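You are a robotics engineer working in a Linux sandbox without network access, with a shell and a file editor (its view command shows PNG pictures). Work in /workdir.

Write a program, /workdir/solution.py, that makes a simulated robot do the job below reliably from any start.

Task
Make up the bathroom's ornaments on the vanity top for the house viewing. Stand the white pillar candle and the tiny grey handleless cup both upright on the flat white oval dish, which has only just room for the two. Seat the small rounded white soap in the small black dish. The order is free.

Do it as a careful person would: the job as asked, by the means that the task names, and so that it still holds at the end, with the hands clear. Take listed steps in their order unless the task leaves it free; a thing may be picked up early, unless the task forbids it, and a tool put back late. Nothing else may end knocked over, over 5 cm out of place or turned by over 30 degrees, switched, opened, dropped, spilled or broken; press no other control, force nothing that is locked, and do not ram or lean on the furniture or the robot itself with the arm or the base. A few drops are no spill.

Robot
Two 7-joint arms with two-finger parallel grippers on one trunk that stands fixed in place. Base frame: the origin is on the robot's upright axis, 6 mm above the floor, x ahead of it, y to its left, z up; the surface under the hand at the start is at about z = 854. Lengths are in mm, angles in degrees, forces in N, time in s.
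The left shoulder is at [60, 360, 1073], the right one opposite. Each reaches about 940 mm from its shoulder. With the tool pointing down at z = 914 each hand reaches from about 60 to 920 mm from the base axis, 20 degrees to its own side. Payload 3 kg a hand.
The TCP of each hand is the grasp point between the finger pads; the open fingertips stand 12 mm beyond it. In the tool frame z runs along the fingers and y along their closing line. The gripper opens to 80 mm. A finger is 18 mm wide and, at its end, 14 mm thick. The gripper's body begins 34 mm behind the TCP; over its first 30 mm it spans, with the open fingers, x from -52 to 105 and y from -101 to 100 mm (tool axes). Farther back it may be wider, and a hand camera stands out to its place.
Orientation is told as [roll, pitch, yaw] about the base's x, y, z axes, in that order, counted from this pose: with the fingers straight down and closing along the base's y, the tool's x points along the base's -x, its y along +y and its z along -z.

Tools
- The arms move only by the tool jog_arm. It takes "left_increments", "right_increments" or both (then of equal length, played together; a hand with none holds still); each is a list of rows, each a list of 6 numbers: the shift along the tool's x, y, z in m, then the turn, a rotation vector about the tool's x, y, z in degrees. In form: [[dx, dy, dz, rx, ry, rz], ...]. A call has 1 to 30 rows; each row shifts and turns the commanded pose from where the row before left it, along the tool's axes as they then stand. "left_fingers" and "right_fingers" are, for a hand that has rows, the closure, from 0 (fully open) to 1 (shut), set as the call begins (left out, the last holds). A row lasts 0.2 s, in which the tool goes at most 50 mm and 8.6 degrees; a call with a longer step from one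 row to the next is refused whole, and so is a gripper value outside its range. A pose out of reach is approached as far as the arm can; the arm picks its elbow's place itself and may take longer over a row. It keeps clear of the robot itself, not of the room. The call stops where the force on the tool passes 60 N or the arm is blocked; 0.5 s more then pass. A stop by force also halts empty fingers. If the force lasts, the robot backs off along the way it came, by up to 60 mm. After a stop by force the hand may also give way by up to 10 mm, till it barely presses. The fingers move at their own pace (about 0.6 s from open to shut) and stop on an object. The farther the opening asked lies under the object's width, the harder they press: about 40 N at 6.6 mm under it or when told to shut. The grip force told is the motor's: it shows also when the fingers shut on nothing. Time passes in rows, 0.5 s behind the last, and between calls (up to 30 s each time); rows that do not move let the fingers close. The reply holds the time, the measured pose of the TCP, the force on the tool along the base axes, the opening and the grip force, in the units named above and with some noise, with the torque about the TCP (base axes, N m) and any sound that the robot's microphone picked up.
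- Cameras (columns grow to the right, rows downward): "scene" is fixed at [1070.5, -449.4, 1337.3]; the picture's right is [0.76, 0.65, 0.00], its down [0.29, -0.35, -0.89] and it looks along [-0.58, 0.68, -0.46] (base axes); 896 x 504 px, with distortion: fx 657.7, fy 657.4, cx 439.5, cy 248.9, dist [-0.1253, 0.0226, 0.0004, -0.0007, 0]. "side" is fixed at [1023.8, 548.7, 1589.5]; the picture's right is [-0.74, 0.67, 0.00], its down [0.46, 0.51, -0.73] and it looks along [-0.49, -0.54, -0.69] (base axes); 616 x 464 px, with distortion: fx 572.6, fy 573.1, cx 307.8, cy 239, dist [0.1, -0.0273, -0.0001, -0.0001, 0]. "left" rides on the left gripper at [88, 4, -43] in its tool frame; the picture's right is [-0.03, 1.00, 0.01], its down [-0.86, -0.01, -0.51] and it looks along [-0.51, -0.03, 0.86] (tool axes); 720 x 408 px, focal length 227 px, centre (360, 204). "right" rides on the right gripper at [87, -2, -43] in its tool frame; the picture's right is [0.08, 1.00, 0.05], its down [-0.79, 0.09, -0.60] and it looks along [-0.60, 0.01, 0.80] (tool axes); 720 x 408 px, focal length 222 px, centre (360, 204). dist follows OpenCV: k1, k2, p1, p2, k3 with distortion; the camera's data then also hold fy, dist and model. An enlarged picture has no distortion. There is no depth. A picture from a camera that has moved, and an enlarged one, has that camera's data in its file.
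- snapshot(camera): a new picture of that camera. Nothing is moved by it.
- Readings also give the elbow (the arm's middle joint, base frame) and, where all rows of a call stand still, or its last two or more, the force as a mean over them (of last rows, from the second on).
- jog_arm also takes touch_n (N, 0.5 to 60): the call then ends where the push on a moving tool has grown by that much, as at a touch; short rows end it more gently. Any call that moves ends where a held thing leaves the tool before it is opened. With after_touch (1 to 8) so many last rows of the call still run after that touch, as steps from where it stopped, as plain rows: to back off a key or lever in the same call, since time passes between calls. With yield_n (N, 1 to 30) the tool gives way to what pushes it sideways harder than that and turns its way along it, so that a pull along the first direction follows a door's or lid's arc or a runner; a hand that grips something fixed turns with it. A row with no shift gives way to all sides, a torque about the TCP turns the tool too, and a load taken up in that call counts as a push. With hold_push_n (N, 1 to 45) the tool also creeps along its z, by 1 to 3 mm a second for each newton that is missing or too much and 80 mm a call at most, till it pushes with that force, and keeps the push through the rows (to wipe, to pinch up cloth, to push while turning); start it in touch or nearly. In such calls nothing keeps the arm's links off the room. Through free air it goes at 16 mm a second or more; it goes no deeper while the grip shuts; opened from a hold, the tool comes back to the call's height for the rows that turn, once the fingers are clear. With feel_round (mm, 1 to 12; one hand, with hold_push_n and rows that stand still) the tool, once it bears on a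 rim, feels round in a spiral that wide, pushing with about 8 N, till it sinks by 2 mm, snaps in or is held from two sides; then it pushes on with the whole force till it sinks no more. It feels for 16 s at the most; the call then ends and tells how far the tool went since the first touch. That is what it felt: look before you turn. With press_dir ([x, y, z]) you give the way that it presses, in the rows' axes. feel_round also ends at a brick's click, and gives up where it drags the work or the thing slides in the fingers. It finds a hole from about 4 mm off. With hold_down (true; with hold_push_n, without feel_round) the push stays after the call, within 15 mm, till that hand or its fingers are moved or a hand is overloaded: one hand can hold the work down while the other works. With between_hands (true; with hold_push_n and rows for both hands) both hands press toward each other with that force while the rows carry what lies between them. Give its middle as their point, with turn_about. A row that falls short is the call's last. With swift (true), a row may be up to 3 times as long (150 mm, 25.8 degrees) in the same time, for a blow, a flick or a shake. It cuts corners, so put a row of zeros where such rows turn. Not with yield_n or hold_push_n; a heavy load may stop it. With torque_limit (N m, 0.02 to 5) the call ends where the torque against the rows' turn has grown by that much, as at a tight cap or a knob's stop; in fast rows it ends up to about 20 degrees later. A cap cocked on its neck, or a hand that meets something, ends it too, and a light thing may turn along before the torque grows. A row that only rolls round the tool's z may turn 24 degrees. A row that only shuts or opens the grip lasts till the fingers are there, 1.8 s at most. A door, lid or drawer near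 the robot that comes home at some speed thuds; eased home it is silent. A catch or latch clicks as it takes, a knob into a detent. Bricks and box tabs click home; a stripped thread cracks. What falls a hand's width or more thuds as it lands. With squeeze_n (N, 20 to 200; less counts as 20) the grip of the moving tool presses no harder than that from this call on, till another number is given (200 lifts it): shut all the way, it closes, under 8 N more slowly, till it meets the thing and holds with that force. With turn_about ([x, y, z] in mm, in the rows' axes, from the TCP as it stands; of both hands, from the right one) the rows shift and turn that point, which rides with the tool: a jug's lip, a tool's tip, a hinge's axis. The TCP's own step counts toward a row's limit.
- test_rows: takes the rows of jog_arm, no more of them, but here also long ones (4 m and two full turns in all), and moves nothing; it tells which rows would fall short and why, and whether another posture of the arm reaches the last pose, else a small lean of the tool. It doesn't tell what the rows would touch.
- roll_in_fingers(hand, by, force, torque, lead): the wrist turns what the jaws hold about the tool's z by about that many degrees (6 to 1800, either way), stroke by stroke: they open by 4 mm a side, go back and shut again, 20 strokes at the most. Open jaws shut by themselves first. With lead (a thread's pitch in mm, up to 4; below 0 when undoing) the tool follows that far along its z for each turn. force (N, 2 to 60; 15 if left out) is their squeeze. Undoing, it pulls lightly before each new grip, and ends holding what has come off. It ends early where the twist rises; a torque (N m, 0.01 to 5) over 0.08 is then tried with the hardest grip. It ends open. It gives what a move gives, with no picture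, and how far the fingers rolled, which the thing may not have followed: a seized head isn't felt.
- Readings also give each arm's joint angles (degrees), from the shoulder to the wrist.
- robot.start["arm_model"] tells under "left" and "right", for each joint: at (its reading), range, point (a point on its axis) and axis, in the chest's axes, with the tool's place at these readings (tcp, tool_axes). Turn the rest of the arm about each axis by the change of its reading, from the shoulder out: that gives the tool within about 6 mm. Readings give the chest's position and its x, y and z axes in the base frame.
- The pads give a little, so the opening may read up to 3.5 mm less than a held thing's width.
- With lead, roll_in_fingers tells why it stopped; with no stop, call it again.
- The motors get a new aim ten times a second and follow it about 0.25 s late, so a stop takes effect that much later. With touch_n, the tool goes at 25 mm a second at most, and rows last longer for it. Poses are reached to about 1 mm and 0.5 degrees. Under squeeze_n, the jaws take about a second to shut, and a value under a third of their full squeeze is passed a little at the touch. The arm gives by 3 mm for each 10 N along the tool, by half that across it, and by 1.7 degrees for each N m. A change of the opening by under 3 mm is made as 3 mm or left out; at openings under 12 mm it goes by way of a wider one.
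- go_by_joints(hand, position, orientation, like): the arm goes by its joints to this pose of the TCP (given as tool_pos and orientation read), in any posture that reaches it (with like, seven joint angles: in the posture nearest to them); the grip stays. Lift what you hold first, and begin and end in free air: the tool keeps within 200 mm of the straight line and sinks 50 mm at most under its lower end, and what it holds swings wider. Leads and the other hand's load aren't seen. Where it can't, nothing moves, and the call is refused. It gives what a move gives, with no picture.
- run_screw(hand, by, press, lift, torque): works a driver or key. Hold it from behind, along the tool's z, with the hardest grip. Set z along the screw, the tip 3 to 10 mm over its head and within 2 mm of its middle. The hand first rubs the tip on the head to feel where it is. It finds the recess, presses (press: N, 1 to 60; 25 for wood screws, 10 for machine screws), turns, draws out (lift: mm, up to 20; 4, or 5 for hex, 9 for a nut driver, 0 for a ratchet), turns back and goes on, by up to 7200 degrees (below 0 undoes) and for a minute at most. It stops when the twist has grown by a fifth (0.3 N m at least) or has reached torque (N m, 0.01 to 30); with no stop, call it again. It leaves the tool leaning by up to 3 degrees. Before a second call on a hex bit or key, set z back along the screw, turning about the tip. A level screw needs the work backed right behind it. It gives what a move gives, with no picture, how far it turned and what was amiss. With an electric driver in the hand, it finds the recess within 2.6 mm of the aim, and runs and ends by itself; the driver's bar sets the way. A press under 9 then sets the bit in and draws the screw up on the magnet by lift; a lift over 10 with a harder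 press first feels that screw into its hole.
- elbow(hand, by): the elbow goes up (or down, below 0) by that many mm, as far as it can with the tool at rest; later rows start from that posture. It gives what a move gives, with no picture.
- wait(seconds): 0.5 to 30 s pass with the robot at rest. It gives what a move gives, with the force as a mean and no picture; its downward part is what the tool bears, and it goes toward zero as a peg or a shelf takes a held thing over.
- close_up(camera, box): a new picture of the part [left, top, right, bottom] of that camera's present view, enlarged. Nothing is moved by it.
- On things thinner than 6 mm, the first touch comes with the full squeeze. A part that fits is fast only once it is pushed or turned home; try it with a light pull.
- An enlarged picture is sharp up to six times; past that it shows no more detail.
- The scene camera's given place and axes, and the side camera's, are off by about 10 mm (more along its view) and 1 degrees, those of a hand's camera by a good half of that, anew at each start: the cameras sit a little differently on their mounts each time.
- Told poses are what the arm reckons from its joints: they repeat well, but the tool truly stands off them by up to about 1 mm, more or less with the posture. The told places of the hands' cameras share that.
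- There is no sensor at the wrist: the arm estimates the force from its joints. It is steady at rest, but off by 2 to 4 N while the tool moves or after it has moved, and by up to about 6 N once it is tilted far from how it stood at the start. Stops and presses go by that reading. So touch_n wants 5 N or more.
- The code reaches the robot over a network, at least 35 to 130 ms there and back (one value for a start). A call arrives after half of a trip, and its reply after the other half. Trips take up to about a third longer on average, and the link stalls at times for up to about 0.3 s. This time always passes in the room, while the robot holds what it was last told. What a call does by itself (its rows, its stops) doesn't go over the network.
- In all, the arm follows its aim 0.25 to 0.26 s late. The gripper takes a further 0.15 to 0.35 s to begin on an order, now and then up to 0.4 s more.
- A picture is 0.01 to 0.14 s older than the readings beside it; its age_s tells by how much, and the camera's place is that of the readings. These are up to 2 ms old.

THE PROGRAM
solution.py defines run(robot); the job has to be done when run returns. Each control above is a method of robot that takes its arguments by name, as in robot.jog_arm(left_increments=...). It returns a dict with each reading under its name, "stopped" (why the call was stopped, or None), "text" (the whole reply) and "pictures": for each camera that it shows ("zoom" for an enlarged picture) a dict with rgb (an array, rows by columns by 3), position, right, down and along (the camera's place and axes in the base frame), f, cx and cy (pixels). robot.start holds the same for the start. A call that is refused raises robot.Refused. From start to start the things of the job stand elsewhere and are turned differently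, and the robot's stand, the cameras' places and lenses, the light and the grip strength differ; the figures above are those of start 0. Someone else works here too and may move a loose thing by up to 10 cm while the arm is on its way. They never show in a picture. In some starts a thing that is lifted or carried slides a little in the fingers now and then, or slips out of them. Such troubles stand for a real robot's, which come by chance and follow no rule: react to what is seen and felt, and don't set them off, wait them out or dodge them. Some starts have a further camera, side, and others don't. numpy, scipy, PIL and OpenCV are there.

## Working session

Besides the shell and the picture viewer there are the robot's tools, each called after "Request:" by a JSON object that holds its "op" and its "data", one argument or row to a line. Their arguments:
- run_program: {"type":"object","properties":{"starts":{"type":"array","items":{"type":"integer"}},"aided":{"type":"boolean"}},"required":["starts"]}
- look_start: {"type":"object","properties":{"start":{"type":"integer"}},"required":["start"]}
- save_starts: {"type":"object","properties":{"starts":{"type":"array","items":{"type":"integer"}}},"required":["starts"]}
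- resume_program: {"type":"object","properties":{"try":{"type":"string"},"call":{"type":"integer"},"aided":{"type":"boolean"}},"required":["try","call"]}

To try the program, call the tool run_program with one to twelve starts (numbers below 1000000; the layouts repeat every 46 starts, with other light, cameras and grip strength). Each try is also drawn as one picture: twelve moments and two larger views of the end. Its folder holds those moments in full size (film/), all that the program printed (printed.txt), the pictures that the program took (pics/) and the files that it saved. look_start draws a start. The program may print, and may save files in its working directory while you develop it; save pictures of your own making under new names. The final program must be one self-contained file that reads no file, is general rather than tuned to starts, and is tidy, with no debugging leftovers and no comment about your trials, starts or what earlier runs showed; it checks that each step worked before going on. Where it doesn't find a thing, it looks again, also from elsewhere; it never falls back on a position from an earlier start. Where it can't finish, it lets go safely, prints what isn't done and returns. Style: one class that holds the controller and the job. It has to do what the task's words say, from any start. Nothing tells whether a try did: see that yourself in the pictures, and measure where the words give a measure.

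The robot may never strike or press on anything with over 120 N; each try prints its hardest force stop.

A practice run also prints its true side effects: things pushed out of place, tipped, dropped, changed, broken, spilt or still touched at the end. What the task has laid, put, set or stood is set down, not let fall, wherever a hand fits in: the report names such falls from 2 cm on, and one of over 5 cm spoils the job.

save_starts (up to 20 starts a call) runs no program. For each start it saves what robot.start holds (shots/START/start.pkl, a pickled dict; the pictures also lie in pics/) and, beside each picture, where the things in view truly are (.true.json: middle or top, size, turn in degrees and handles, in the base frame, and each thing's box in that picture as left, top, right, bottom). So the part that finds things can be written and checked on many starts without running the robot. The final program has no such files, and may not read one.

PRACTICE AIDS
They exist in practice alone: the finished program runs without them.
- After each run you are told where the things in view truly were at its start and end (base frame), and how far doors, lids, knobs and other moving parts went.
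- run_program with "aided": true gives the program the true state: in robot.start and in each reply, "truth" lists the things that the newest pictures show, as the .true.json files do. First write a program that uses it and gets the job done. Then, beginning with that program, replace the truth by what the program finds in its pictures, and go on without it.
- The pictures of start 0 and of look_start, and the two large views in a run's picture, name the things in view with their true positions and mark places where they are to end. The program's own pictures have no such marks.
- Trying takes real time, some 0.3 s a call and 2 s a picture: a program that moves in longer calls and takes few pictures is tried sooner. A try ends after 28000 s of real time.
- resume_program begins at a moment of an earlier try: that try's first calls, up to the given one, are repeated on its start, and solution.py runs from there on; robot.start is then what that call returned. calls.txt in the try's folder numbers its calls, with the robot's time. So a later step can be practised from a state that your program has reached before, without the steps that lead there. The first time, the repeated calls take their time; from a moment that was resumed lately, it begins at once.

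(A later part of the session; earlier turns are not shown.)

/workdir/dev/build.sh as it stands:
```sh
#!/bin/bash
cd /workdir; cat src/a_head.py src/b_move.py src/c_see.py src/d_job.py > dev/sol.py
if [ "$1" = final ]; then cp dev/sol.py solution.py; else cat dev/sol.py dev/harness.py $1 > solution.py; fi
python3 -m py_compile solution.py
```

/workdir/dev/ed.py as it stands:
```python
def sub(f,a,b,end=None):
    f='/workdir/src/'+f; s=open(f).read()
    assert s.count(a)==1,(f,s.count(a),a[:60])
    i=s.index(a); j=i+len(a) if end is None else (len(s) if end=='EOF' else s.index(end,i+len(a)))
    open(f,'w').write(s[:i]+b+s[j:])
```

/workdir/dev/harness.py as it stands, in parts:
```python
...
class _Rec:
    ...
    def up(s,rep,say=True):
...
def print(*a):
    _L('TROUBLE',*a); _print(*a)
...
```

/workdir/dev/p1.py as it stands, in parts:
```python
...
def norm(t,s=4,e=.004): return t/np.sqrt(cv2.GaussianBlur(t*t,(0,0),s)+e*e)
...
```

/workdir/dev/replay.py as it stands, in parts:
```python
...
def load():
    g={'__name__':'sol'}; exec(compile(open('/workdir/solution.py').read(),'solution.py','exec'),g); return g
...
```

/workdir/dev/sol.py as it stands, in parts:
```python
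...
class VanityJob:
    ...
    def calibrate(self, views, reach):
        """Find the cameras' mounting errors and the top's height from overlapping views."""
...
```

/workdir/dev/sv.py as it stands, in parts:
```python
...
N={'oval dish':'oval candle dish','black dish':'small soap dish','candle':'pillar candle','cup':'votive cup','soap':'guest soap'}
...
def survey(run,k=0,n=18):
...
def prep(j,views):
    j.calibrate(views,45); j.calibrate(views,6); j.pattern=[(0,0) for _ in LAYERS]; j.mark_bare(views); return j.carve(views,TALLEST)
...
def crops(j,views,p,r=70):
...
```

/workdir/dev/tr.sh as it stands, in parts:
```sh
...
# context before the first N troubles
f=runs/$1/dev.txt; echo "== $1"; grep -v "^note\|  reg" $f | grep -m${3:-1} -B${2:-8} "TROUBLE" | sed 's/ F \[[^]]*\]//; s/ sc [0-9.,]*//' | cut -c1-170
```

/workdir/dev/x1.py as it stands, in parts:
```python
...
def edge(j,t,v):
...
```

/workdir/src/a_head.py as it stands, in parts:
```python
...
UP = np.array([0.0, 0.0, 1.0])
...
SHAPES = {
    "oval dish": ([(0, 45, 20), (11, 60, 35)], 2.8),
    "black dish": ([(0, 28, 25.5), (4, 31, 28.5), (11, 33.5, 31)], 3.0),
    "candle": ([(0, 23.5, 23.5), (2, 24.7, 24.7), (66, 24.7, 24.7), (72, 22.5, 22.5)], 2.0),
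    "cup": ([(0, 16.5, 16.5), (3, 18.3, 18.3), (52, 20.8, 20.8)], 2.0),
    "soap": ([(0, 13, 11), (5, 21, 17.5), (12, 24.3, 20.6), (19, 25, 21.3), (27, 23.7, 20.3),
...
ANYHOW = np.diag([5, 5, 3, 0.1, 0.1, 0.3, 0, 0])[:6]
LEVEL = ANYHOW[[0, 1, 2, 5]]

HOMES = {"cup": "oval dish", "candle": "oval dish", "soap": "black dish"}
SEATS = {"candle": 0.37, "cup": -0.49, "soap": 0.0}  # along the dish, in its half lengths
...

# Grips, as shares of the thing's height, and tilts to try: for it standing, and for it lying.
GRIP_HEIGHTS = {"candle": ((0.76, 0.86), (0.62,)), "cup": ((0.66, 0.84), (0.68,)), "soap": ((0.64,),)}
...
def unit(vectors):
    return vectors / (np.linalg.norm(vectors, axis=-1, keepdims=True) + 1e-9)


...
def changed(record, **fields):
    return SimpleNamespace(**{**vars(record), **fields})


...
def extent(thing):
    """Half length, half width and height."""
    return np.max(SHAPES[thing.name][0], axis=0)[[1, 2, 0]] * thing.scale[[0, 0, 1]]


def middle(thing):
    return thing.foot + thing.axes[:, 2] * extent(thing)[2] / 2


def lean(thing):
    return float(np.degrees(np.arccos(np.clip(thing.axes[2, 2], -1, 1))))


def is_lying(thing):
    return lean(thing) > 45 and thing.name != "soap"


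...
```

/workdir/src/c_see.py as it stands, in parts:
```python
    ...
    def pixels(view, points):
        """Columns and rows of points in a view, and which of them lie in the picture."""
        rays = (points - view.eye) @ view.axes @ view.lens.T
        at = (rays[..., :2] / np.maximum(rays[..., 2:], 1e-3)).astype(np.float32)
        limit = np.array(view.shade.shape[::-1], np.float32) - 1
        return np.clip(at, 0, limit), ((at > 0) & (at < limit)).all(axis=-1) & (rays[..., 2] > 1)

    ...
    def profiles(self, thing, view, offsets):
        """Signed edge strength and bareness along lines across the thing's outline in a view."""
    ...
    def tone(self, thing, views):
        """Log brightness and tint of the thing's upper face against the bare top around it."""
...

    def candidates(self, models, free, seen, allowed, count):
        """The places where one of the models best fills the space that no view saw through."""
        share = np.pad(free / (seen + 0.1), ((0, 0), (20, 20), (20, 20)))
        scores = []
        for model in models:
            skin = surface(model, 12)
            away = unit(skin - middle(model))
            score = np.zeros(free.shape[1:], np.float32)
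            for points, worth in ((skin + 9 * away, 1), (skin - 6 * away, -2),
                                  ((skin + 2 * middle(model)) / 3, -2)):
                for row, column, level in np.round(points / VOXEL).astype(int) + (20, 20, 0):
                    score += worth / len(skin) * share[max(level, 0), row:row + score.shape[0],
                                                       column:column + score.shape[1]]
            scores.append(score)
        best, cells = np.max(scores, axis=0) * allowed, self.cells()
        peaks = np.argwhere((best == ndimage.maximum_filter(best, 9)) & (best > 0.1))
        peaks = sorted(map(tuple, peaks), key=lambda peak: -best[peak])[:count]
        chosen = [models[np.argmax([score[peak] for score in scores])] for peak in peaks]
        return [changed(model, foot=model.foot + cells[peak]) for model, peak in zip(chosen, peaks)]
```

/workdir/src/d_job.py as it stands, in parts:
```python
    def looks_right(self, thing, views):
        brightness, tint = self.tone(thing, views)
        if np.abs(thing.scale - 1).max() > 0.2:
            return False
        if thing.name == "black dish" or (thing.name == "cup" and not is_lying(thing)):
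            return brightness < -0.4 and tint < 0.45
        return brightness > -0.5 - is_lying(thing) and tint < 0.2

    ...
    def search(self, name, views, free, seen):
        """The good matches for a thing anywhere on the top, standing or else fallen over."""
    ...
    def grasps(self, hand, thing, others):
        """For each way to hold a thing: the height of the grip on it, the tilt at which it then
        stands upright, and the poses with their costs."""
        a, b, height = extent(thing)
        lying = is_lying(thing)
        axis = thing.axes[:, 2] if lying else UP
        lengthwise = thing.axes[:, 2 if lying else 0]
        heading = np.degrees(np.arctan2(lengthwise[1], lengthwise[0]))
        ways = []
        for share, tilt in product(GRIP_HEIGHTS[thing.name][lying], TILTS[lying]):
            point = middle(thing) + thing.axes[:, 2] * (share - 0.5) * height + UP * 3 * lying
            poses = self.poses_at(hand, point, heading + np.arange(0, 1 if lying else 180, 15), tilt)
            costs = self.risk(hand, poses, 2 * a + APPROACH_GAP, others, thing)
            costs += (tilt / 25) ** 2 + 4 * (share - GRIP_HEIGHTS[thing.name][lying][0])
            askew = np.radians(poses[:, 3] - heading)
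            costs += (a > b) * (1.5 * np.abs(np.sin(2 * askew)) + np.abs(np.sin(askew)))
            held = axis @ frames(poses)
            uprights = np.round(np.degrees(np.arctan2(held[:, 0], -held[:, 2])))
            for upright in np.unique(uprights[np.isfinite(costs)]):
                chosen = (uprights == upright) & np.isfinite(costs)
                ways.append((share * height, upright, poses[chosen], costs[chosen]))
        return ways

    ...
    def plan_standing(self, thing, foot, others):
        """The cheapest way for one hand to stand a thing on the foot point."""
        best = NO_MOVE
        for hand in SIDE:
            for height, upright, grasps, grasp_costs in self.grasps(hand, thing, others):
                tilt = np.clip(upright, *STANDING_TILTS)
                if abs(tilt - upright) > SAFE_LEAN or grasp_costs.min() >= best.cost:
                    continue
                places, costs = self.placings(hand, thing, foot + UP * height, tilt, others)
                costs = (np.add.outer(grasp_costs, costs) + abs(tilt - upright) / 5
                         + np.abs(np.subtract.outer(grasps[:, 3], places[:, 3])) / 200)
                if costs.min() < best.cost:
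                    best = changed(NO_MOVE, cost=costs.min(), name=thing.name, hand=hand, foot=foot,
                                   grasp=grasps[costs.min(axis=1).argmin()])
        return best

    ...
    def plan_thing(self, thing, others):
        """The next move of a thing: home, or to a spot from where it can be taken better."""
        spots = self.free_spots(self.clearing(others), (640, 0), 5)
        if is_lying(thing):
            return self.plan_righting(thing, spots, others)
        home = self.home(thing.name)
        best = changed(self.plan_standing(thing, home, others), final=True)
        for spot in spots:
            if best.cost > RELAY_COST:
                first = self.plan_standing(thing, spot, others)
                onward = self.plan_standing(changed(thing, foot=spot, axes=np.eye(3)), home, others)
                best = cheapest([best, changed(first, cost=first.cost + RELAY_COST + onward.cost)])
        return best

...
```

```bash
cd /workdir && cat > /tmp/q.py <<'E'
import pickle,sys,numpy as np,glob
np.set_printoptions(suppress=True,precision=0,linewidth=200)
for run in sorted(glob.glob('runs/00[89]_*')+glob.glob('runs/010*')):
    s,log=pickle.load(open(run+'/calls.pkl','rb'))
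    o=run
    for h in ('left','right'):
        q=np.array([e[2][h+'_joint angles'] for e in log if h+'_joint angles' in e[2]])
        o+=f' {h[0]} q1 {q[:,0].min():.0f}..{q[:,0].max():.0f} q3 {q[:,2].min():.0f}..{q[:,2].max():.0f} q5 {q[:,4].min():.0f}..{q[:,4].max():.0f}'
    print(o)
print(s['arm_model']['left']['range'], s['arm_model']['right']['range'])
s,log=pickle.load(open('runs/010_start17/calls.pkl','rb'))
n=0
for i,e in enumerate(log):
    if e[0]=='jog_arm':
        for h in ('left','right'):
            if h+'_increments' in e[1] and abs(e[2][h+'_joint angles'][2])>35 and n<25:
                n+=1; print(i,h[0],np.array(e[2][h+'_tool_pos']),np.array(e[2][h+'_orientation']),np.array(e[2][h+'_joint angles']))
E
python3 /tmp/q.py
```

```text
runs/008_start0 l q1 -139..29 q3 -9..141 q5 -59..42 r q1 -39..18 q3 -12..42 q5 -35..9
runs/008_start2 l q1 -48..34 q3 -15..43 q5 -37..15 r q1 -31..14 q3 -9..32 q5 -30..4
runs/008_start4 l q1 -24..38 q3 -19..23 q5 -28..5 r q1 -51..16 q3 -13..58 q5 -47..16
runs/008_start6 l q1 -63..30 q3 -9..52 q5 -48..24 r q1 -25..33 q3 -18..25 q5 -26..5
runs/008_start8 l q1 -24..69 q3 -56..23 q5 -28..16 r q1 -61..20 q3 -6..67 q5 -52..21
runs/008_start9 l q1 -19..68 q3 -55..24 q5 -24..16 r q1 -38..10 q3 -7..42 q5 -35..9
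runs/009_start10 l q1 -18..48 q3 -28..15 q5 -24..8 r q1 -139..13 q3 -9..141 q5 -60..16
runs/009_start11 l q1 -120..32 q3 -12..126 q5 -54..44 r q1 -41..15 q3 -10..46 q5 -39..14
runs/009_start12 l q1 -55..34 q3 -14..44 q5 -38..19 r q1 -42..37 q3 -10..47 q5 -39..12
runs/009_start13 l q1 -23..65 q3 -50..22 q5 -28..14 r q1 -32..36 q3 -30..34 q5 -31..4
runs/009_start14 l q1 -56..34 q3 -15..52 q5 -80..19 r q1 -25..28 q3 -14..25 q5 -25..31
runs/009_start15 l q1 -56..29 q3 -9..53 q5 -48..19 r q1 -139..20 q3 -14..140 q5 -62..16
runs/010_start16 l q1 -134..45 q3 -26..144 q5 -90..53 r q1 -153..8 q3 -5..134 q5 -53..74
runs/010_start17 l q1 -16..164 q3 -120..16 q5 -74..71 r q1 -153..12 q3 -8..134 q5 -40..80
runs/010_start18 l q1 -46..65 q3 -50..40 q5 -62..14 r q1 -154..11 q3 -7..137 q5 -41..82
runs/010_start19 l q1 -23..164 q3 -120..22 q5 -74..55 r q1 -143..15 q3 -11..144 q5 -66..18
[[-164.0, 164.0], [-99.0, 99.0], [-164.0, 164.0], [6.0, 174.0], [-164.0, 164.0], [-33.0, 179.0], [-209.0, 119.0]] [[-164.0, 164.0], [-99.0, 99.0], [-164.0, 164.0], [6.0, 174.0], [-164.0, 164.0], [-33.0, 179.0], [-209.0, 119.0]]
159 r [ 520.  -90. 1176.] [ 0.  0. -0.] [ -8.  -7.  36. 110.   4.  76.  27.]
185 l [ 690.  290. 1176.] [ -0.   5. -10.] [ 35.  20. -36.  79.  11.  89. -10.]
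185 r [ 690. -290. 1175.] [ 0.  4. 10.] [-23.  20.  37.  80. -12.  89.   3.]
198 l [ 640.  120. 1175.] [ 0.  0. 70.] [ 57.  16. -41.  87.  10.  81.  86.]
198 r [ 660. -430. 1175.] [ 0.  0. 90.] [-42.  10.  39.  93.  -6.  80. -93.]
211 r [ 776. -447. 1174.] [ -0.  17. 165.] [ -43.   27.   48.   80.  -26.   66. -159.]
212 r [ 800. -450. 1176.] [  0.  20. 180.] [ -44.   31.   50.   77.  -26.   63. -174.]
225 r [ 790. -269. 1174.] [  0.  12. 180.] [ -25.   35.   50.   69.  -30.   76. -159.]
238 r [ 789.  -90. 1175.] [ -0.  25. 180.] [  -8.   36.   46.   69.  -40.   65. -142.]
253 l [ 686.  313. 1147.] [-0.  4. 29.] [ 35.  18. -37.  87.  13.  83.  25.]
254 l [651. 272. 969.] [ 0. -0. 91.] [ 49.  20. -43. 114.  17.  53.  88.]
264 l [651. 272. 893.] [-0.  0. 91.] [ 45.  28. -38. 116.  24.  44.  84.]
274 l [651. 272. 893.] [-0.  0. 91.] [ 45.  28. -38. 116.  24.  44.  84.]
275 l [652. 271. 923.] [-0.  0. 91.] [ 46.  24. -39. 116.  21.  47.  86.]
296 r [ 519. -270. 1175.] [  0. -10.   0.] [-38. -32.  42. 129.  22.  67.  -7.]
309 l [ 520.  450. 1175.] [ 0. -0.  0.] [ 37. -23. -41. 121. -16.  77.   2.]
309 r [ 520.  -90. 1175.] [0. 0. 0.] [-45. -16.  68. 109.  16.  78.  19.]
322 l [ 660.  429. 1175.] [ -0.  -0. -90.] [  44.   14.  -57.   93.   12.   80. -104.]
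322 r [ 640. -120. 1175.] [ -0.  -0. -70.] [-99. -32. 103.  86.  30.  87.  74.]
335 l [ 690.  290. 1175.] [  0.   5. -10.] [ 52.  28. -61.  79.  23.  92. -18.]
335 r [ 690. -290. 1175.] [ 0.  5. 10.] [-128.  -29.  119.   78.   24.   92.  -17.]
348 l [ 640.  120. 1176.] [ 0.  0. 70.] [ 81.  34. -80.  85.  34.  88.  72.]
348 r [ 660. -431. 1175.] [ 0. -0. 90.] [-136.  -13.  124.   93.   11.   80. -104.]
361 l [ 765.   95. 1175.] [   0.   21. -138.] [  47.   40.  -39.   57.    6.   79. -121.]
361 r [ 777. -446. 1175.] [  0.  17. 165.] [-148.  -28.  129.   80.   23.   65. -184.]
```

```bash
cd /workdir && for r in 16 17 18 19; do echo == $r; grep "^STOCK\|^note cup\|CHAOS" runs/010_start$r/dev.txt | sed 's/ sc [0-9.,]*//' | head -14 | cut -c1-130; done
```

```text
== 16
STOCK at 120
note cup cup mid [569.7 393.9 883. ] yaw 2 lean 0.0 e0.82 o0.90 i0.00 ERR [-0.3 -0.1 -0. ] tilt 0
CHAOS cup [ 665.5   65.5  899.2 -100.    58. ]
STOCK at 269
note cup cup mid [649.7  40.6 876.4] yaw -95 lean 100.8 e0.66 o0.81 i0.00 ERR [-0.3 -3.4 -0.6] tilt 86
STOCK at 425
note cup cup mid [708.9  14.3 876.1] yaw -134 lean 101.4 e0.70 o0.83 i0.00 ERR [-1.1 -3.7 -0.9] tilt 86
STOCK at 592
note cup cup mid [561.2 -13.4 877.2] yaw 41 lean 4.9 e0.66 o0.87 i0.01 ERR [-1.8 -2.4 -7.8] tilt 174
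CHAOS candle [ 593.5 -206.5  912.8   40.    58. ]
STOCK at 786
note cup cup mid [618.5 -80.5 881.8] yaw 36 lean 5.1 e0.70 o0.84 i0.00 ERR [-0.5 -0.5 -5.2] tilt 180
STOCK at 1038
note cup cup mid [ 573.1 -116.4  881.4] yaw 28 lean 6.0 e0.70 o0.89 i0.00 ERR [ 0.1 -0.4 -5.6] tilt 180
== 17
STOCK at 119
note cup cup mid [659.3 200.5 885.8] yaw 0 lean 0.0 e0.77 o0.97 i0.00 ERR [ 0.3 -0.5 -0.2] tilt 0
STOCK at 251
note cup None
note cup cup mid [651.3 271.4 885.2] yaw 1 lean 0.0 e0.79 o0.93 i0.00 ERR [ 0.3  0.4 -0.8] tilt 0
CHAOS cup [ 697.5  225.5  902.7 -120.    58. ]
STOCK at 401
note cup cup mid [687.6 204.5 879.6] yaw 10 lean 88.8 e0.74 o0.95 i0.00 ERR [-0.4 -0.5 -0.4] tilt 86
== 18
STOCK at 118
note cup cup mid [ 602.  -108.4  875.8] yaw 0 lean 0.0 e0.78 o0.90 i0.00 ERR [ 0.  -0.4 -0.2] tilt 0
CHAOS cup [ 701.5   53.5  892.4 -120.    58. ]
STOCK at 268
note cup cup mid [674.3  41.9 869.9] yaw 37 lean 87.2 e0.79 o0.93 i0.00 ERR [ 0.3 -0.1 -0.1] tilt 86
CHAOS candle [ 645.5  133.5  906.5 -110.    58. ]
STOCK at 417
note cup cup mid [674.3  41.9 869.7] yaw 13 lean 87.1 e0.80 o0.84 i0.00 ERR [ 0.3 -0.1 -0.3] tilt 86
STOCK at 584
note cup cup mid [ 630.3 -143.4  876.1] yaw -1 lean 0.0 e0.78 o0.81 i0.00 ERR [ 0.3 -0.4  0.1] tilt 0
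STOCK at 802
note cup cup mid [773.7 157.3 879.2] yaw -1 lean 0.0 e0.83 o0.66 i0.00 ERR [-0.3  0.3 -0.8] tilt 0
STOCK at 970
note cup cup mid [773.9 157.4 879.4] yaw -2 lean 0.0 e0.86 o0.62 i0.00 ERR [-0.1  0.4 -0.6] tilt 0
== 19
STOCK at 120
note cup cup mid [559.4 444.5 878.3] yaw 0 lean 0.0 e0.81 o0.81 i0.00 ERR [ 0.4 -0.5 -0.7] tilt 0
CHAOS cup [593.5 393.5 894.6 -50.   58. ]
STOCK at 268
note cup cup mid [571.3 403.3 872.2] yaw 168 lean 87.2 e0.79 o0.79 i0.00 ERR [0.3 0.3 0.2] tilt 86
CHAOS candle [749.5  57.5 908.8  70.   58. ]
STOCK at 417
note cup cup mid [571.3 403.3 871.9] yaw 169 lean 87.2 e0.79 o0.77 i0.00 ERR [ 0.3  0.3 -0.1] tilt 86
```

```bash
cd /workdir/dev && cat > x4.py <<'E'
from sv import *
rows=[]
for run,k in (('010_start16',0),('010_start16',1),('010_start16',4),('010_start18',1),('010_start19',1)):
    j,views,T=survey(run,k); j.calibrate(views,45); j.calibrate(views,6)
    p=np.array(T['votive cup']['centre']); views.sort(key=lambda v:np.linalg.norm(v.eye-p))
    c=crops(j,views,p,45)[:8]; rows.append(np.hstack(c+[c[0]*0]*(8-len(c))))
cv2.imwrite('/tmp/a.png',np.vstack(rows))
E
time python3 x4.py
```

```text
real	0m27.780s
user	0m31.065s
sys	0m0.626s
```

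View /tmp/a.png

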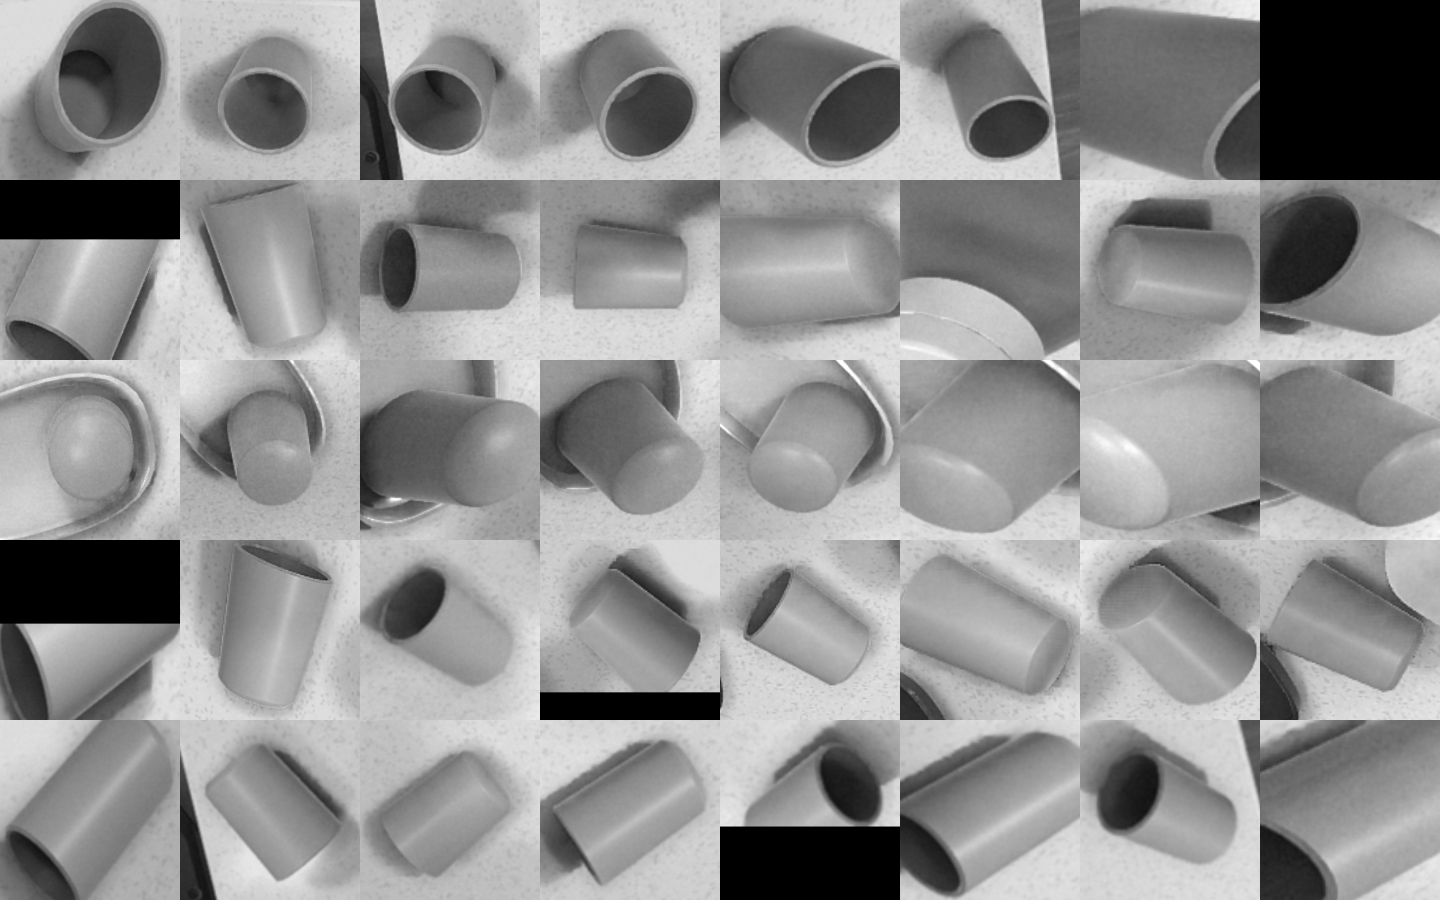

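```bash
cd /workdir && grep -H "^note candle.*tilt [1-9]" runs/010*/dev.txt | sed 's/ sc [0-9.,]*//;s/runs.//;s/.dev.txt:note candle//' | cut -c1-140; grep -h "cand cup.*lean 0.0.*True" runs/0{08,09,10}*/dev.txt | awk '{print $(NF-2)}' | sort -n | tr '\n' ' '; cd dev; cat > x4.py <<'E'
from sv import *
rows=[]
for run,k in (('010_start16',0),('010_start16',4),('010_start18',2),('010_start19',2)):
    j,views,T=survey(run,k); j.calibrate(views,45); j.calibrate(views,6)
    p=np.array(T['pillar candle']['centre']); views.sort(key=lambda v:np.linalg.norm(v.eye-p))
    c=crops(j,views,p,58)[:8]; rows.append(np.hstack(c+[c[0]*0]*(8-len(c))))
cv2.imwrite('/tmp/a.png',np.vstack(rows))
E
python3 x4.py
```

```text
010_start16 candle mid [ 605.1 -216.1  880.9] yaw -65 lean 90.4 e0.69 o0.83 i0.00 ERR [-0.9 -1.1 -1.1] tilt 90
010_start16 candle mid [708.5  12.2 881.5] yaw 137 lean 90.3 e0.65 o0.85 i0.00 ERR [-1.5 -1.8 -0.5] tilt 90
010_start18 candle mid [645.  131.9 874.7] yaw -154 lean 91.4 e0.67 o0.91 i0.00 ERR [ 1.   2.9 -0.3] tilt 90
010_start18 candle mid [645.  132.  874.9] yaw -151 lean 91.5 e0.66 o0.91 i0.00 ERR [ 1.   3.  -0.1] tilt 90
010_start19 candle mid [739.3  24.5 876.6] yaw -43 lean 90.3 e0.62 o0.86 i0.00 ERR [-0.7 -2.5 -1.4] tilt 90
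-1.28 -1.24 -1.21 -1.14 -1.11 -1.11 -1.10 -1.01 -1.00 -0.99 -0.98 -0.94 -0.94 -0.93 -0.90 -0.90 -0.87 -0.81 -0.81 -0.71 
```

View /tmp/a.png

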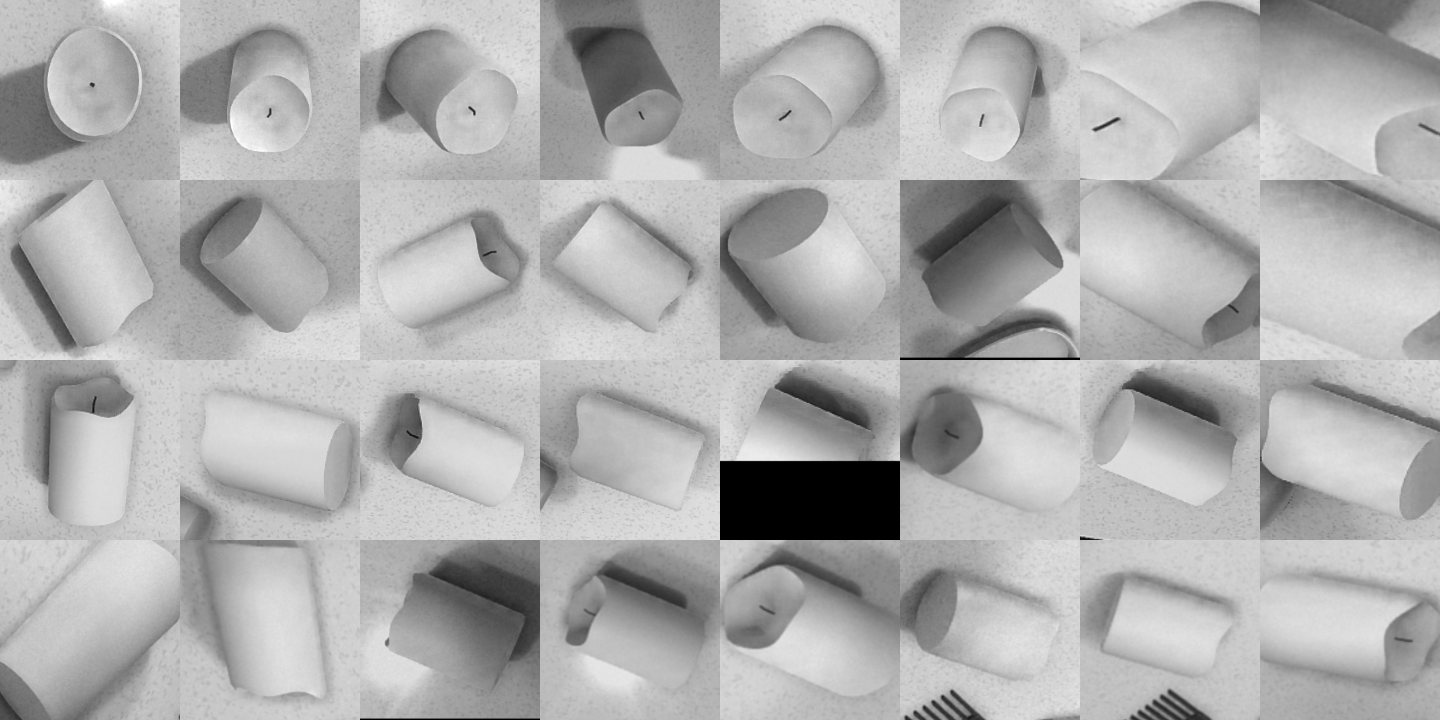

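```bash
cd /workdir/dev && cat > e_.py <<'E'
from ed import sub
sub('a_head.py','''def is_lying(thing):
    return lean(thing) > 45 and thing.name != "soap"
''','''def stance(thing):
    return STANDING if thing.name == "soap" else round(lean(thing) / 90)


def inverted(thing):
    return changed(thing, foot=2 * middle(thing) - thing.foot, axes=thing.axes * (1, -1, -1))
''')
sub('a_head.py','# Grips, as shares','''# For each stance: the grips to try, as shares of the thing's height, and the tilts.
STANDING, LYING, UPSIDE_DOWN = range(3)
GRIP_HEIGHTS = {"candle": ((0.76, 0.86), (0.62,), (0.3,)), "cup": ((0.66, 0.84), (0.68,), (0.36,)),
                "soap": ((0.64,),)}
TILTS = ((0, 10, -10, 20, -20, 30, 40), (-25, 0, 15, -15, 30, 48, 55), (-25,))
''',end='STANDING_TILTS')
sub('c_see.py','    def candidates(','''    def darkest(self, thing, views):
        """Log brightness of the darkest spot on the end that should have the wick or the mouth."""
        end = thing.foot + 0.96 * extent(thing)[2] * thing.axes[:, 2]
        patch = end + np.mgrid[-6:6:0.5, -6:6:0.5, -2:3:2].reshape(3, -1).T @ thing.axes.T
        shades = [UNSEEN_END]
        for view in views:
            at, inside = self.pixels(view, patch)
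            if inside.all() and unit(view.eye - end) @ thing.axes[:, 2] > 0.3:
                columns, rows = at.astype(int).T
                shades.append(view.shade[rows, columns].min() - np.percentile(view.shade[::9, ::9], 70))
        return np.median(shades)

    def candidates(''')
sub('a_head.py','LEVEL = ANYHOW[[0, 1, 2, 5]]\n','''LEVEL = ANYHOW[[0, 1, 2, 5]]
UNSEEN_END = -0.7  # a log brightness between that of a plain base and that of a wick or a mouth
''')
sub('d_job.py','not is_lying(thing)):','stance(thing) == STANDING):')
sub('d_job.py','-0.5 - is_lying(thing)','-0.5 - stance(thing)')
sub('d_job.py','        if is_lying(thing):','        if stance(thing) != STANDING:')
sub('d_job.py','''        lying = is_lying(thing)
        axis = thing.axes[:, 2] if lying else UP
''','''        lying, shares = stance(thing) == LYING, GRIP_HEIGHTS[thing.name][stance(thing)]
        axis = UP if stance(thing) == STANDING else thing.axes[:, 2]
''')
sub('d_job.py','product(GRIP_HEIGHTS[thing.name][lying], TILTS[lying])','product(shares, TILTS[stance(thing)])')
sub('d_job.py','GRIP_HEIGHTS[thing.name][lying][0])','shares[0])')
E
python3 e_.py && ./build.sh && cat > x5.py <<'E'
from sv import *
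import time
def one(run,k):
    j,views,T=survey(run,k); free,seen=prep(j,views); out=[]
    off=np.arange(-8,8.1,.25)
    def rec(t):
        per=[]
        for v in views:
            p=j.profiles(t,v,off)
            per.append(dict(e=np.abs(p.edge[:,np.abs(off)<=1.5]).max(1),c=p.bare[:,off>5].max(1),i=p.bare[:,off<-6].mean(1),up=p.normals[:,2]>.35,u=p.usable,t=p.on_top,d=np.linalg.norm(v.eye-middle(t))))
        u=T[N[t.name]]; err=np.linalg.norm(middle(t)-u['centre'])
        near=min((np.linalg.norm((middle(t)-x['centre'])[:2]),n) for n,x in T.items() if 'centre' in x)
        r=dict(run=run,k=k,t=t,err=err,tilt=u['tilt'],near=near,per=per,tone=j.tone(t,views),ok=j.looks_right(t,views))
        if err<12 and t.name in('cup','candle'): r['dark']=(j.darkest(t,views),j.darkest(inverted(t),views))
        out.append(r); return t
    f=j.fit; j.fit=lambda *a:rec(f(*a))
    for n in SHAPES: j.search(n,views,free,seen)
    pickle.dump(out,open(f'/tmp/c/{run}_{k}.pkl','wb'))
os.makedirs('/tmp/c',exist_ok=True)
runs=[os.path.basename(r) for r in sorted(glob.glob('/workdir/runs/00[89]_*')+glob.glob('/workdir/runs/010*'))]+['007_start1','007_start7','006_start3','006_start5']
jobs=[(r,0) for r in runs]+[('010_start16',k) for k in (1,2,3,4,5)]+[('010_start17',2),('010_start18',1),('010_start18',2),('010_start19',1),('010_start19',2)]+[(r,-1) for r in runs[:12:2]]
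for r,k in jobs[int(sys.argv[1])::2]:
    try: one(r,k)
    except Exception as e: print(r,k,repr(e))
E
export OMP_NUM_THREADS=1 OPENBLAS_NUM_THREADS=1; (python3 x5.py 0 & python3 x5.py 1; wait); ls /tmp/c | wc -l
```

```text
31bash:  3571 Killed                     python3 x5.py 1
```

```bash
cd /workdir/dev && ls /tmp/c | tr '\n' ' '; free -m | head -2; ps aux | grep -c "x5.py"; cat > x6.py <<'E'
from sv import *
R=[r for f in sorted(glob.glob('/tmp/c/*.pkl')) for r in pickle.load(open(f,'rb'))]
def score(per,keep=1.0):
    per=[p for p in per if p['u'].sum()>10]
    if not per: return 0,0,0,0
    q=np.array([p['e'][p['u']].mean()+p['c'][p['t']].sum()/(p['t'].sum()+5) for p in per])
    cat=lambda ps,k,m:np.concatenate([p[k][p[m]] for p in ps])
    ins=cat(per,'i','t'); ins=ins.sum()/(len(ins)+10)
    good=[p for p,x in zip(per,q) if x>=np.quantile(q,1-keep)]
    e=cat(good,'e','u'); e=e.sum()/(len(e)+4); c=cat(good,'c','t'); up=c[cat(good,'up','t')]
    a=c.sum()/(len(c)+10); o=(a+(up.sum()+5*a)/(len(up)+5))/2
    return e+o-5*ins,e,o,ins
if __name__=='__main__':
  for keep in (1,.7,.5,.35):
    print('keep',keep)
    for n in SHAPES:
        tr={};fa=[]
        for r in R:
            if r['t'].name!=n: continue
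            s=score(r['per'],keep)[0]; key=(r['run'],r['k']); tr.setdefault(key,0)
            if r['err']<8: tr[key]=max(tr[key],s)
            elif r['err']>30 and r['ok'] and not (r['near'][1] in N.values() and r['near'][0]<30): fa.append((round(s,2),r['near'][1][:12],stance(r['t'])))
        print(' ',n,'true',[(round(v,2),k[0][9:],k[1]) for k,v in sorted(tr.items(),key=lambda x:x[1])[:4]],'false',sorted(fa)[::-1][:3])
E
python3 x6.py | sed 's/np.float[0-9]*//g'
```

```text
006_start3_0.pkl 006_start5_0.pkl 007_start1_0.pkl 007_start7_0.pkl 008_start0_-1.pkl 008_start0_0.pkl 008_start2_0.pkl 008_start4_0.pkl 008_start6_0.pkl 008_start8_-1.pkl 008_start8_0.pkl 008_start9_0.pkl 009_start10_0.pkl 009_start11_0.pkl 009_start12_-1.pkl 009_start12_0.pkl 009_start13_0.pkl 009_start14_0.pkl 009_start15_0.pkl 010_start16_0.pkl 010_start16_1.pkl 010_start16_2.pkl 010_start16_3.pkl 010_start16_4.pkl 010_start16_5.pkl 010_start17_0.pkl 010_start17_2.pkl 010_start18_0.pkl 010_start18_1.pkl 010_start19_0.pkl 010_start19_1.pkl                total        used        free      shared  buff/cache   available
Mem:            3983         326        3689          13         183        3657
1
keep 1
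  oval dish true [((0.98), '0', -1), ((1.02), '8', -1), ((1.02), '12', -1), ((1.36), '8', 0)] false [((0.86), 'shampoo bott', 0), ((0.79), 'shampoo bott', 0), ((0.78), 'shampoo bott', 0)]
  black dish true [((1.42), '12', -1), ((1.42), '0', -1), ((1.48), '16', 5), ((1.53), '8', -1)] false [((1.09), 'hair dryer s', 0), ((1.04), 'hair dryer s', 0), ((1.04), 'hair dryer s', 0)]
  candle true [((1.31), '0', -1), ((1.32), '12', -1), ((1.34), '8', 0), ((1.35), '8', -1)] false [((1.32), 'lid', 0), ((1.29), 'lid', 0), ((1.28), 'lid', 0)]
  cup true [(0, '0', -1), (0, '8', -1), (0, '12', -1), (0, '16', 4)] false [((1.26), 'hair spray c', 0), ((1.11), 'hair dryer', 0), ((1.09), 'hair dryer', 0)]
  soap true [(0, '12', -1), (0, '16', 5), ((1.19), '18', 1), ((1.19), '18', 0)] false [((0.91), 'box of banda', 0), ((0.83), 'lid', 0), ((0.8), 'lid', 0)]
keep 0.7
  oval dish true [((1.04), '0', -1), ((1.06), '8', -1), ((1.11), '12', -1), ((1.4), '8', 0)] false [((0.92), 'shampoo bott', 0), ((0.83), 'shampoo bott', 0), ((0.82), 'shampoo bott', 0)]
  black dish true [((1.51), '12', -1), ((1.58), '0', -1), ((1.6), '16', 5), ((1.66), '8', -1)] false [((1.12), 'hair dryer s', 0), ((1.07), 'hair dryer s', 0), ((1.06), 'hair dryer s', 0)]
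  candle true [((1.32), '0', -1), ((1.33), '12', -1), ((1.38), '8', -1), ((1.47), '7', 0)] false [((1.39), 'lid', 0), ((1.38), 'lid', 0), ((1.36), 'lid', 0)]
  cup true [(0, '0', -1), (0, '8', -1), (0, '12', -1), (0, '16', 4)] false [((1.37), 'hair spray c', 0), ((1.17), 'hair dryer', 0), ((1.14), 'hair dryer', 0)]
  soap true [(0, '12', -1), (0, '16', 5), ((1.44), '18', 1), ((1.44), '8', -1)] false [((1.0), 'box of banda', 0), ((0.91), 'lid', 0), ((0.85), 'lid', 0)]
keep 0.5
  oval dish true [((1.06), '0', -1), ((1.11), '8', -1), ((1.18), '12', -1), ((1.4), '8', 0)] false [((0.93), 'shampoo bott', 0), ((0.87), 'shampoo bott', 0), ((0.84), 'shampoo bott', 0)]
  black dish true [((1.56), '12', -1), ((1.68), '16', 5), ((1.68), '8', -1), ((1.68), '0', -1)] false [((1.15), 'hair dryer s', 0), ((1.12), 'hair dryer s', 0), ((1.06), 'hair dryer s', 0)]
  candle true [((1.29), '0', -1), ((1.38), '12', -1), ((1.41), '8', -1), ((1.5), '7', 0)] false [((1.45), 'lid', 0), ((1.41), 'lid', 0), ((1.39), 'lid', 0)]
  cup true [(0, '0', -1), (0, '8', -1), (0, '12', -1), (0, '16', 4)] false [((1.38), 'hair spray c', 0), ((1.37), 'hair dryer', 0), ((1.35), 'hair dryer', 0)]
  soap true [(0, '12', -1), (0, '16', 5), ((1.46), '8', -1), ((1.49), '0', -1)] false [((1.06), 'box of banda', 0), ((0.97), 'lid', 0), ((0.89), 'lid', 0)]
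keep 0.35
  oval dish true [((1.07), '0', -1), ((1.12), '8', -1), ((1.17), '12', -1), ((1.41), '8', 0)] false [((0.95), 'shampoo bott', 0), ((0.88), 'shampoo bott', 0), ((0.87), 'shampoo bott', 0)]
  black dish true [((1.66), '12', -1), ((1.75), '16', 5), ((1.75), '0', -1), ((1.76), '8', -1)] false [((1.19), 'hair dryer s', 0), ((1.16), 'hair dryer s', 0), ((1.12), 'hair dryer s', 0)]
  candle true [((1.34), '0', -1), ((1.38), '12', -1), ((1.48), '8', -1), ((1.55), '14', 0)] false [((1.64), 'lid', 0), ((1.63), 'cream cleans', 0), ((1.49), 'lid', 0)]
  cup true [(0, '0', -1), (0, '8', -1), (0, '12', -1), (0, '16', 4)] false [((1.47), 'hair spray c', 0), ((1.41), 'hair dryer', 0), ((1.39), 'hair dryer', 0)]
  soap true [(0, '12', -1), (0, '16', 5), ((1.48), '8', -1), ((1.49), '0', -1)] false [((1.09), 'box of banda', 0), ((1.01), 'lid', 0), ((0.94), 'lid', 0)]
```

```bash
cd /workdir/dev && cat > x7.py <<'E'
from x6 import *
for n in SHAPES:
    best={}
    for r in R:
        if r['t'].name==n and r['err']<8 and r['k']==0:
            if r['run'] not in best or r['t'].score>best[r['run']]['t'].score: best[r['run']]=r
    S=np.array([[*r['t'].scale,*r['tone'],*score(r['per'],.7)] for r in best.values()])
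    print(n,len(S),S.min(0),S.max(0))
print('false')
for r in R:
    s=score(r['per'],.7)
    if r['err']>30 and r['ok'] and s[0]>1.2: print(r['run'][9:],r['k'],r['t'].name,stance(r['t']),r['t'].scale,np.array(r['tone']),np.array(s),r['near'][1],round(r['near'][0]))
print('dark')
D={}
for r in R:
    if 'dark' in r: D.setdefault((r['t'].name,round(r['tilt']/90),stance(r['t'])),[]).append(np.r_[r['dark'],r['t'].edge,r['err'],int(r['run'][9:]),r['k']])
for k,v in D.items():
    v=np.array(v)
    if k[1]==0 and k[2]==0: print(k,v.min(0)[:2],v.max(0)[:2])
    elif k[1] and (k[2]==1)==(k[1]==1): print(k); print(v)
E
python3 x7.py
```

```text
oval dish 20 [ 1.    0.96 -0.18  0.    1.4   0.74  0.84  0.  ] [1.   0.99 0.18 0.04 1.78 0.85 0.97 0.08]
black dish 20 [ 0.96  0.9  -1.35  0.1   1.77  0.87  0.89  0.  ] [ 1.02  1.   -1.05  0.2   1.92  0.93  0.99  0.01]
candle 20 [ 1.01  0.95 -0.24  0.    1.47  0.66  0.73  0.  ] [1.02 1.02 0.19 0.05 1.67 0.76 0.99 0.02]
cup 20 [ 0.98  0.96 -1.28  0.02  1.52  0.73  0.77  0.  ] [ 1.    1.   -0.71  0.11  1.8   0.83  0.99  0.01]
soap 20 [ 1.    0.97 -0.09  0.01  1.44  0.56  0.82  0.  ] [1.05 1.01 0.16 0.04 1.68 0.7  0.99 0.  ]
false
5 0 cup 1 [1.08 0.82] [-0.19  0.01] [1.4  0.52 0.94 0.01] guest soap 2
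1 0 cup 1 [1.06 0.85] [-0.11  0.02] [1.38 0.5  0.98 0.02] guest soap 1
7 0 cup 1 [1.04 0.82] [-0.11  0.01] [1.44 0.52 0.95 0.01] guest soap 2
7 0 cup 1 [1.06 0.83] [-0.25  0.  ] [1.33 0.52 0.97 0.03] guest soap 1
0 -1 candle 0 [1.1  1.14] [-0.26  0.16] [1.39 0.75 0.63 0.  ] lid 0
0 -1 cup 1 [1.1  0.92] [-0.17  0.01] [1.35 0.71 0.77 0.03] small soap dish 6
0 -1 cup 1 [1.13 0.9 ] [-0.25  0.03] [1.36 0.69 0.78 0.02] small soap dish 6
0 0 candle 0 [1.1  1.13] [-0.38  0.15] [1.36 0.74 0.62 0.  ] lid 1
0 0 cup 1 [1.05 0.84] [-0.34  0.03] [1.43 0.54 0.96 0.02] guest soap 1
2 0 cup 1 [1.   0.88] [-0.03  0.  ] [1.41 0.56 0.97 0.02] guest soap 1
2 0 cup 1 [1.04 0.9 ] [-0.25  0.02] [1.31 0.54 0.98 0.04] guest soap 1
4 0 cup 1 [1.02 0.81] [-0.26  0.01] [1.35 0.52 0.93 0.02] guest soap 0
6 0 candle 0 [1.07 0.98] [-0.26  0.03] [1.29 0.67 0.62 0.  ] lid 0
6 0 cup 1 [1.09 0.87] [-0.14  0.01] [1.29 0.51 0.96 0.04] guest soap 2
6 0 cup 1 [1.03 0.87] [-0.33  0.02] [1.45 0.53 0.95 0.01] guest soap 1
8 -1 cup 1 [1.12 0.97] [-0.14  0.02] [1.38 0.71 0.81 0.03] guest soap 6
8 -1 cup 1 [1.05 0.93] [-0.1   0.02] [1.47 0.72 0.76 0.  ] small soap dish 6
8 0 cup 1 [1.08 0.87] [-0.25  0.01] [1.21 0.53 0.93 0.05] guest soap 1
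8 0 cup 1 [1.08 0.88] [-0.29  0.03] [1.26 0.53 0.93 0.04] guest soap 1
9 0 cup 1 [1.06 0.85] [-0.16  0.01] [1.3  0.5  1.   0.04] guest soap 1
10 0 cup 1 [1.08 0.82] [-0.1   0.01] [1.23 0.52 0.95 0.05] guest soap 0
11 0 cup 1 [1.02 0.87] [-0.12  0.02] [1.49 0.58 0.97 0.01] guest soap 2
12 -1 cup 1 [1.04 0.93] [-0.17  0.03] [1.43 0.67 0.77 0.  ] guest soap 5
12 -1 cup 1 [1.05 0.93] [-0.25  0.02] [1.42 0.68 0.79 0.01] guest soap 5
12 0 cup 1 [1.08 0.82] [-0.23  0.03] [1.38 0.54 0.97 0.03] guest soap 2
12 0 cup 1 [1.08 0.85] [-0.21  0.01] [1.33 0.53 0.97 0.03] guest soap 1
13 0 candle 0 [1.1  1.03] [-0.21  0.13] [1.24 0.68 0.56 0.  ] lid 1
13 0 cup 1 [1.06 0.83] [-0.06  0.01] [1.27 0.53 0.97 0.05] guest soap 2
13 0 cup 1 [1.04 0.82] [-0.03  0.02] [1.49 0.54 0.97 0.  ] guest soap 2
14 0 candle 0 [1.1  1.12] [-0.25  0.2 ] [1.38 0.76 0.63 0.  ] lid 1
15 0 cup 0 [1.13 0.95] [-0.81  0.4 ] [1.37 0.81 0.56 0.  ] hair spray can 1
15 0 cup 1 [1.03 0.81] [0.04 0.  ] [1.5  0.53 0.98 0.  ] guest soap 2
16 0 cup 1 [1.06 0.81] [-0.1   0.02] [1.4  0.53 0.95 0.01] guest soap 2
16 1 black dish 0 [0.88 0.99] [-0.43  0.03] [1.23 0.58 0.7  0.01] votive cup 3
16 1 soap 0 [0.87 0.97] [-0.16  0.02] [1.3  0.59 0.71 0.  ] votive cup 12
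16 1 soap 0 [0.91 1.04] [-0.15  0.02] [1.28 0.57 0.72 0.  ] votive cup 15
16 2 black dish 0 [0.87 1.  ] [-0.46  0.05] [1.24 0.56 0.67 0.  ] votive cup 5
16 2 soap 0 [0.86 0.98] [-0.23  0.04] [1.29 0.57 0.72 0.  ] votive cup 11
16 3 cup 1 [1.07 0.85] [-0.21  0.01] [1.31 0.5  0.97 0.03] guest soap 1
16 4 cup 1 [1.06 0.81] [-0.31  0.01] [1.38 0.51 0.95 0.02] guest soap 1
17 2 black dish 0 [0.86 1.  ] [-0.43  0.05] [1.21 0.59 0.65 0.01] votive cup 4
17 2 cup 1 [1.07 0.88] [-0.24  0.01] [1.31 0.54 0.98 0.04] guest soap 1
17 2 soap 0 [0.96 0.99] [0.   0.06] [1.33 0.53 0.85 0.01] votive cup 9
17 2 soap 0 [0.95 0.9 ] [-0.03  0.05] [1.22 0.55 0.67 0.  ] votive cup 15
18 1 soap 0 [0.89 1.  ] [-0.21  0.06] [1.32 0.57 0.75 0.  ] votive cup 11
18 1 soap 0 [0.91 1.03] [-0.25  0.07] [1.26 0.58 0.68 0.  ] votive cup 14
19 1 soap 0 [0.9 1. ] [-0.2   0.05] [1.35 0.58 0.78 0.  ] votive cup 10
19 1 soap 0 [0.96 0.98] [-0.19  0.05] [1.33 0.59 0.74 0.  ] votive cup 13
dark
('candle', 0, 0) [-2.49 -0.7 ] [-1.02 -0.7 ]
('cup', 0, 0) [-1.33 -0.7 ] [-1.01 -0.7 ]
('cup', 1, 1)
[[-0.62 -1.72  0.63  4.26 16.    1.  ]
 [-1.79 -0.69  0.71  0.52 16.    1.  ]
 [-0.66 -1.76  0.66  3.45 16.    2.  ]
 [-1.88 -0.74  0.76  1.16 16.    2.  ]
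 [-0.27 -1.53  0.65  3.84 17.    2.  ]
 [-1.62 -0.54  0.74  0.85 17.    2.  ]
 [-0.59 -1.7   0.69  2.59 18.    1.  ]
 [-1.84 -0.69  0.78  0.27 18.    1.  ]
 [-0.46 -1.79  0.69  2.48 19.    1.  ]
 [-1.93 -0.7   0.79  0.34 19.    1.  ]]
('cup', 2, 0)
[[-0.29 -0.7   0.62  5.52 16.    3.  ]]
('candle', 1, 1)
[[-1.73 -0.64  0.68  1.08 16.    4.  ]
 [-0.67 -1.84  0.68  1.98 16.    4.  ]
 [-2.2  -0.39  0.65  2.41 16.    5.  ]
 [-0.39 -2.2   0.65  3.26 16.    5.  ]]
```

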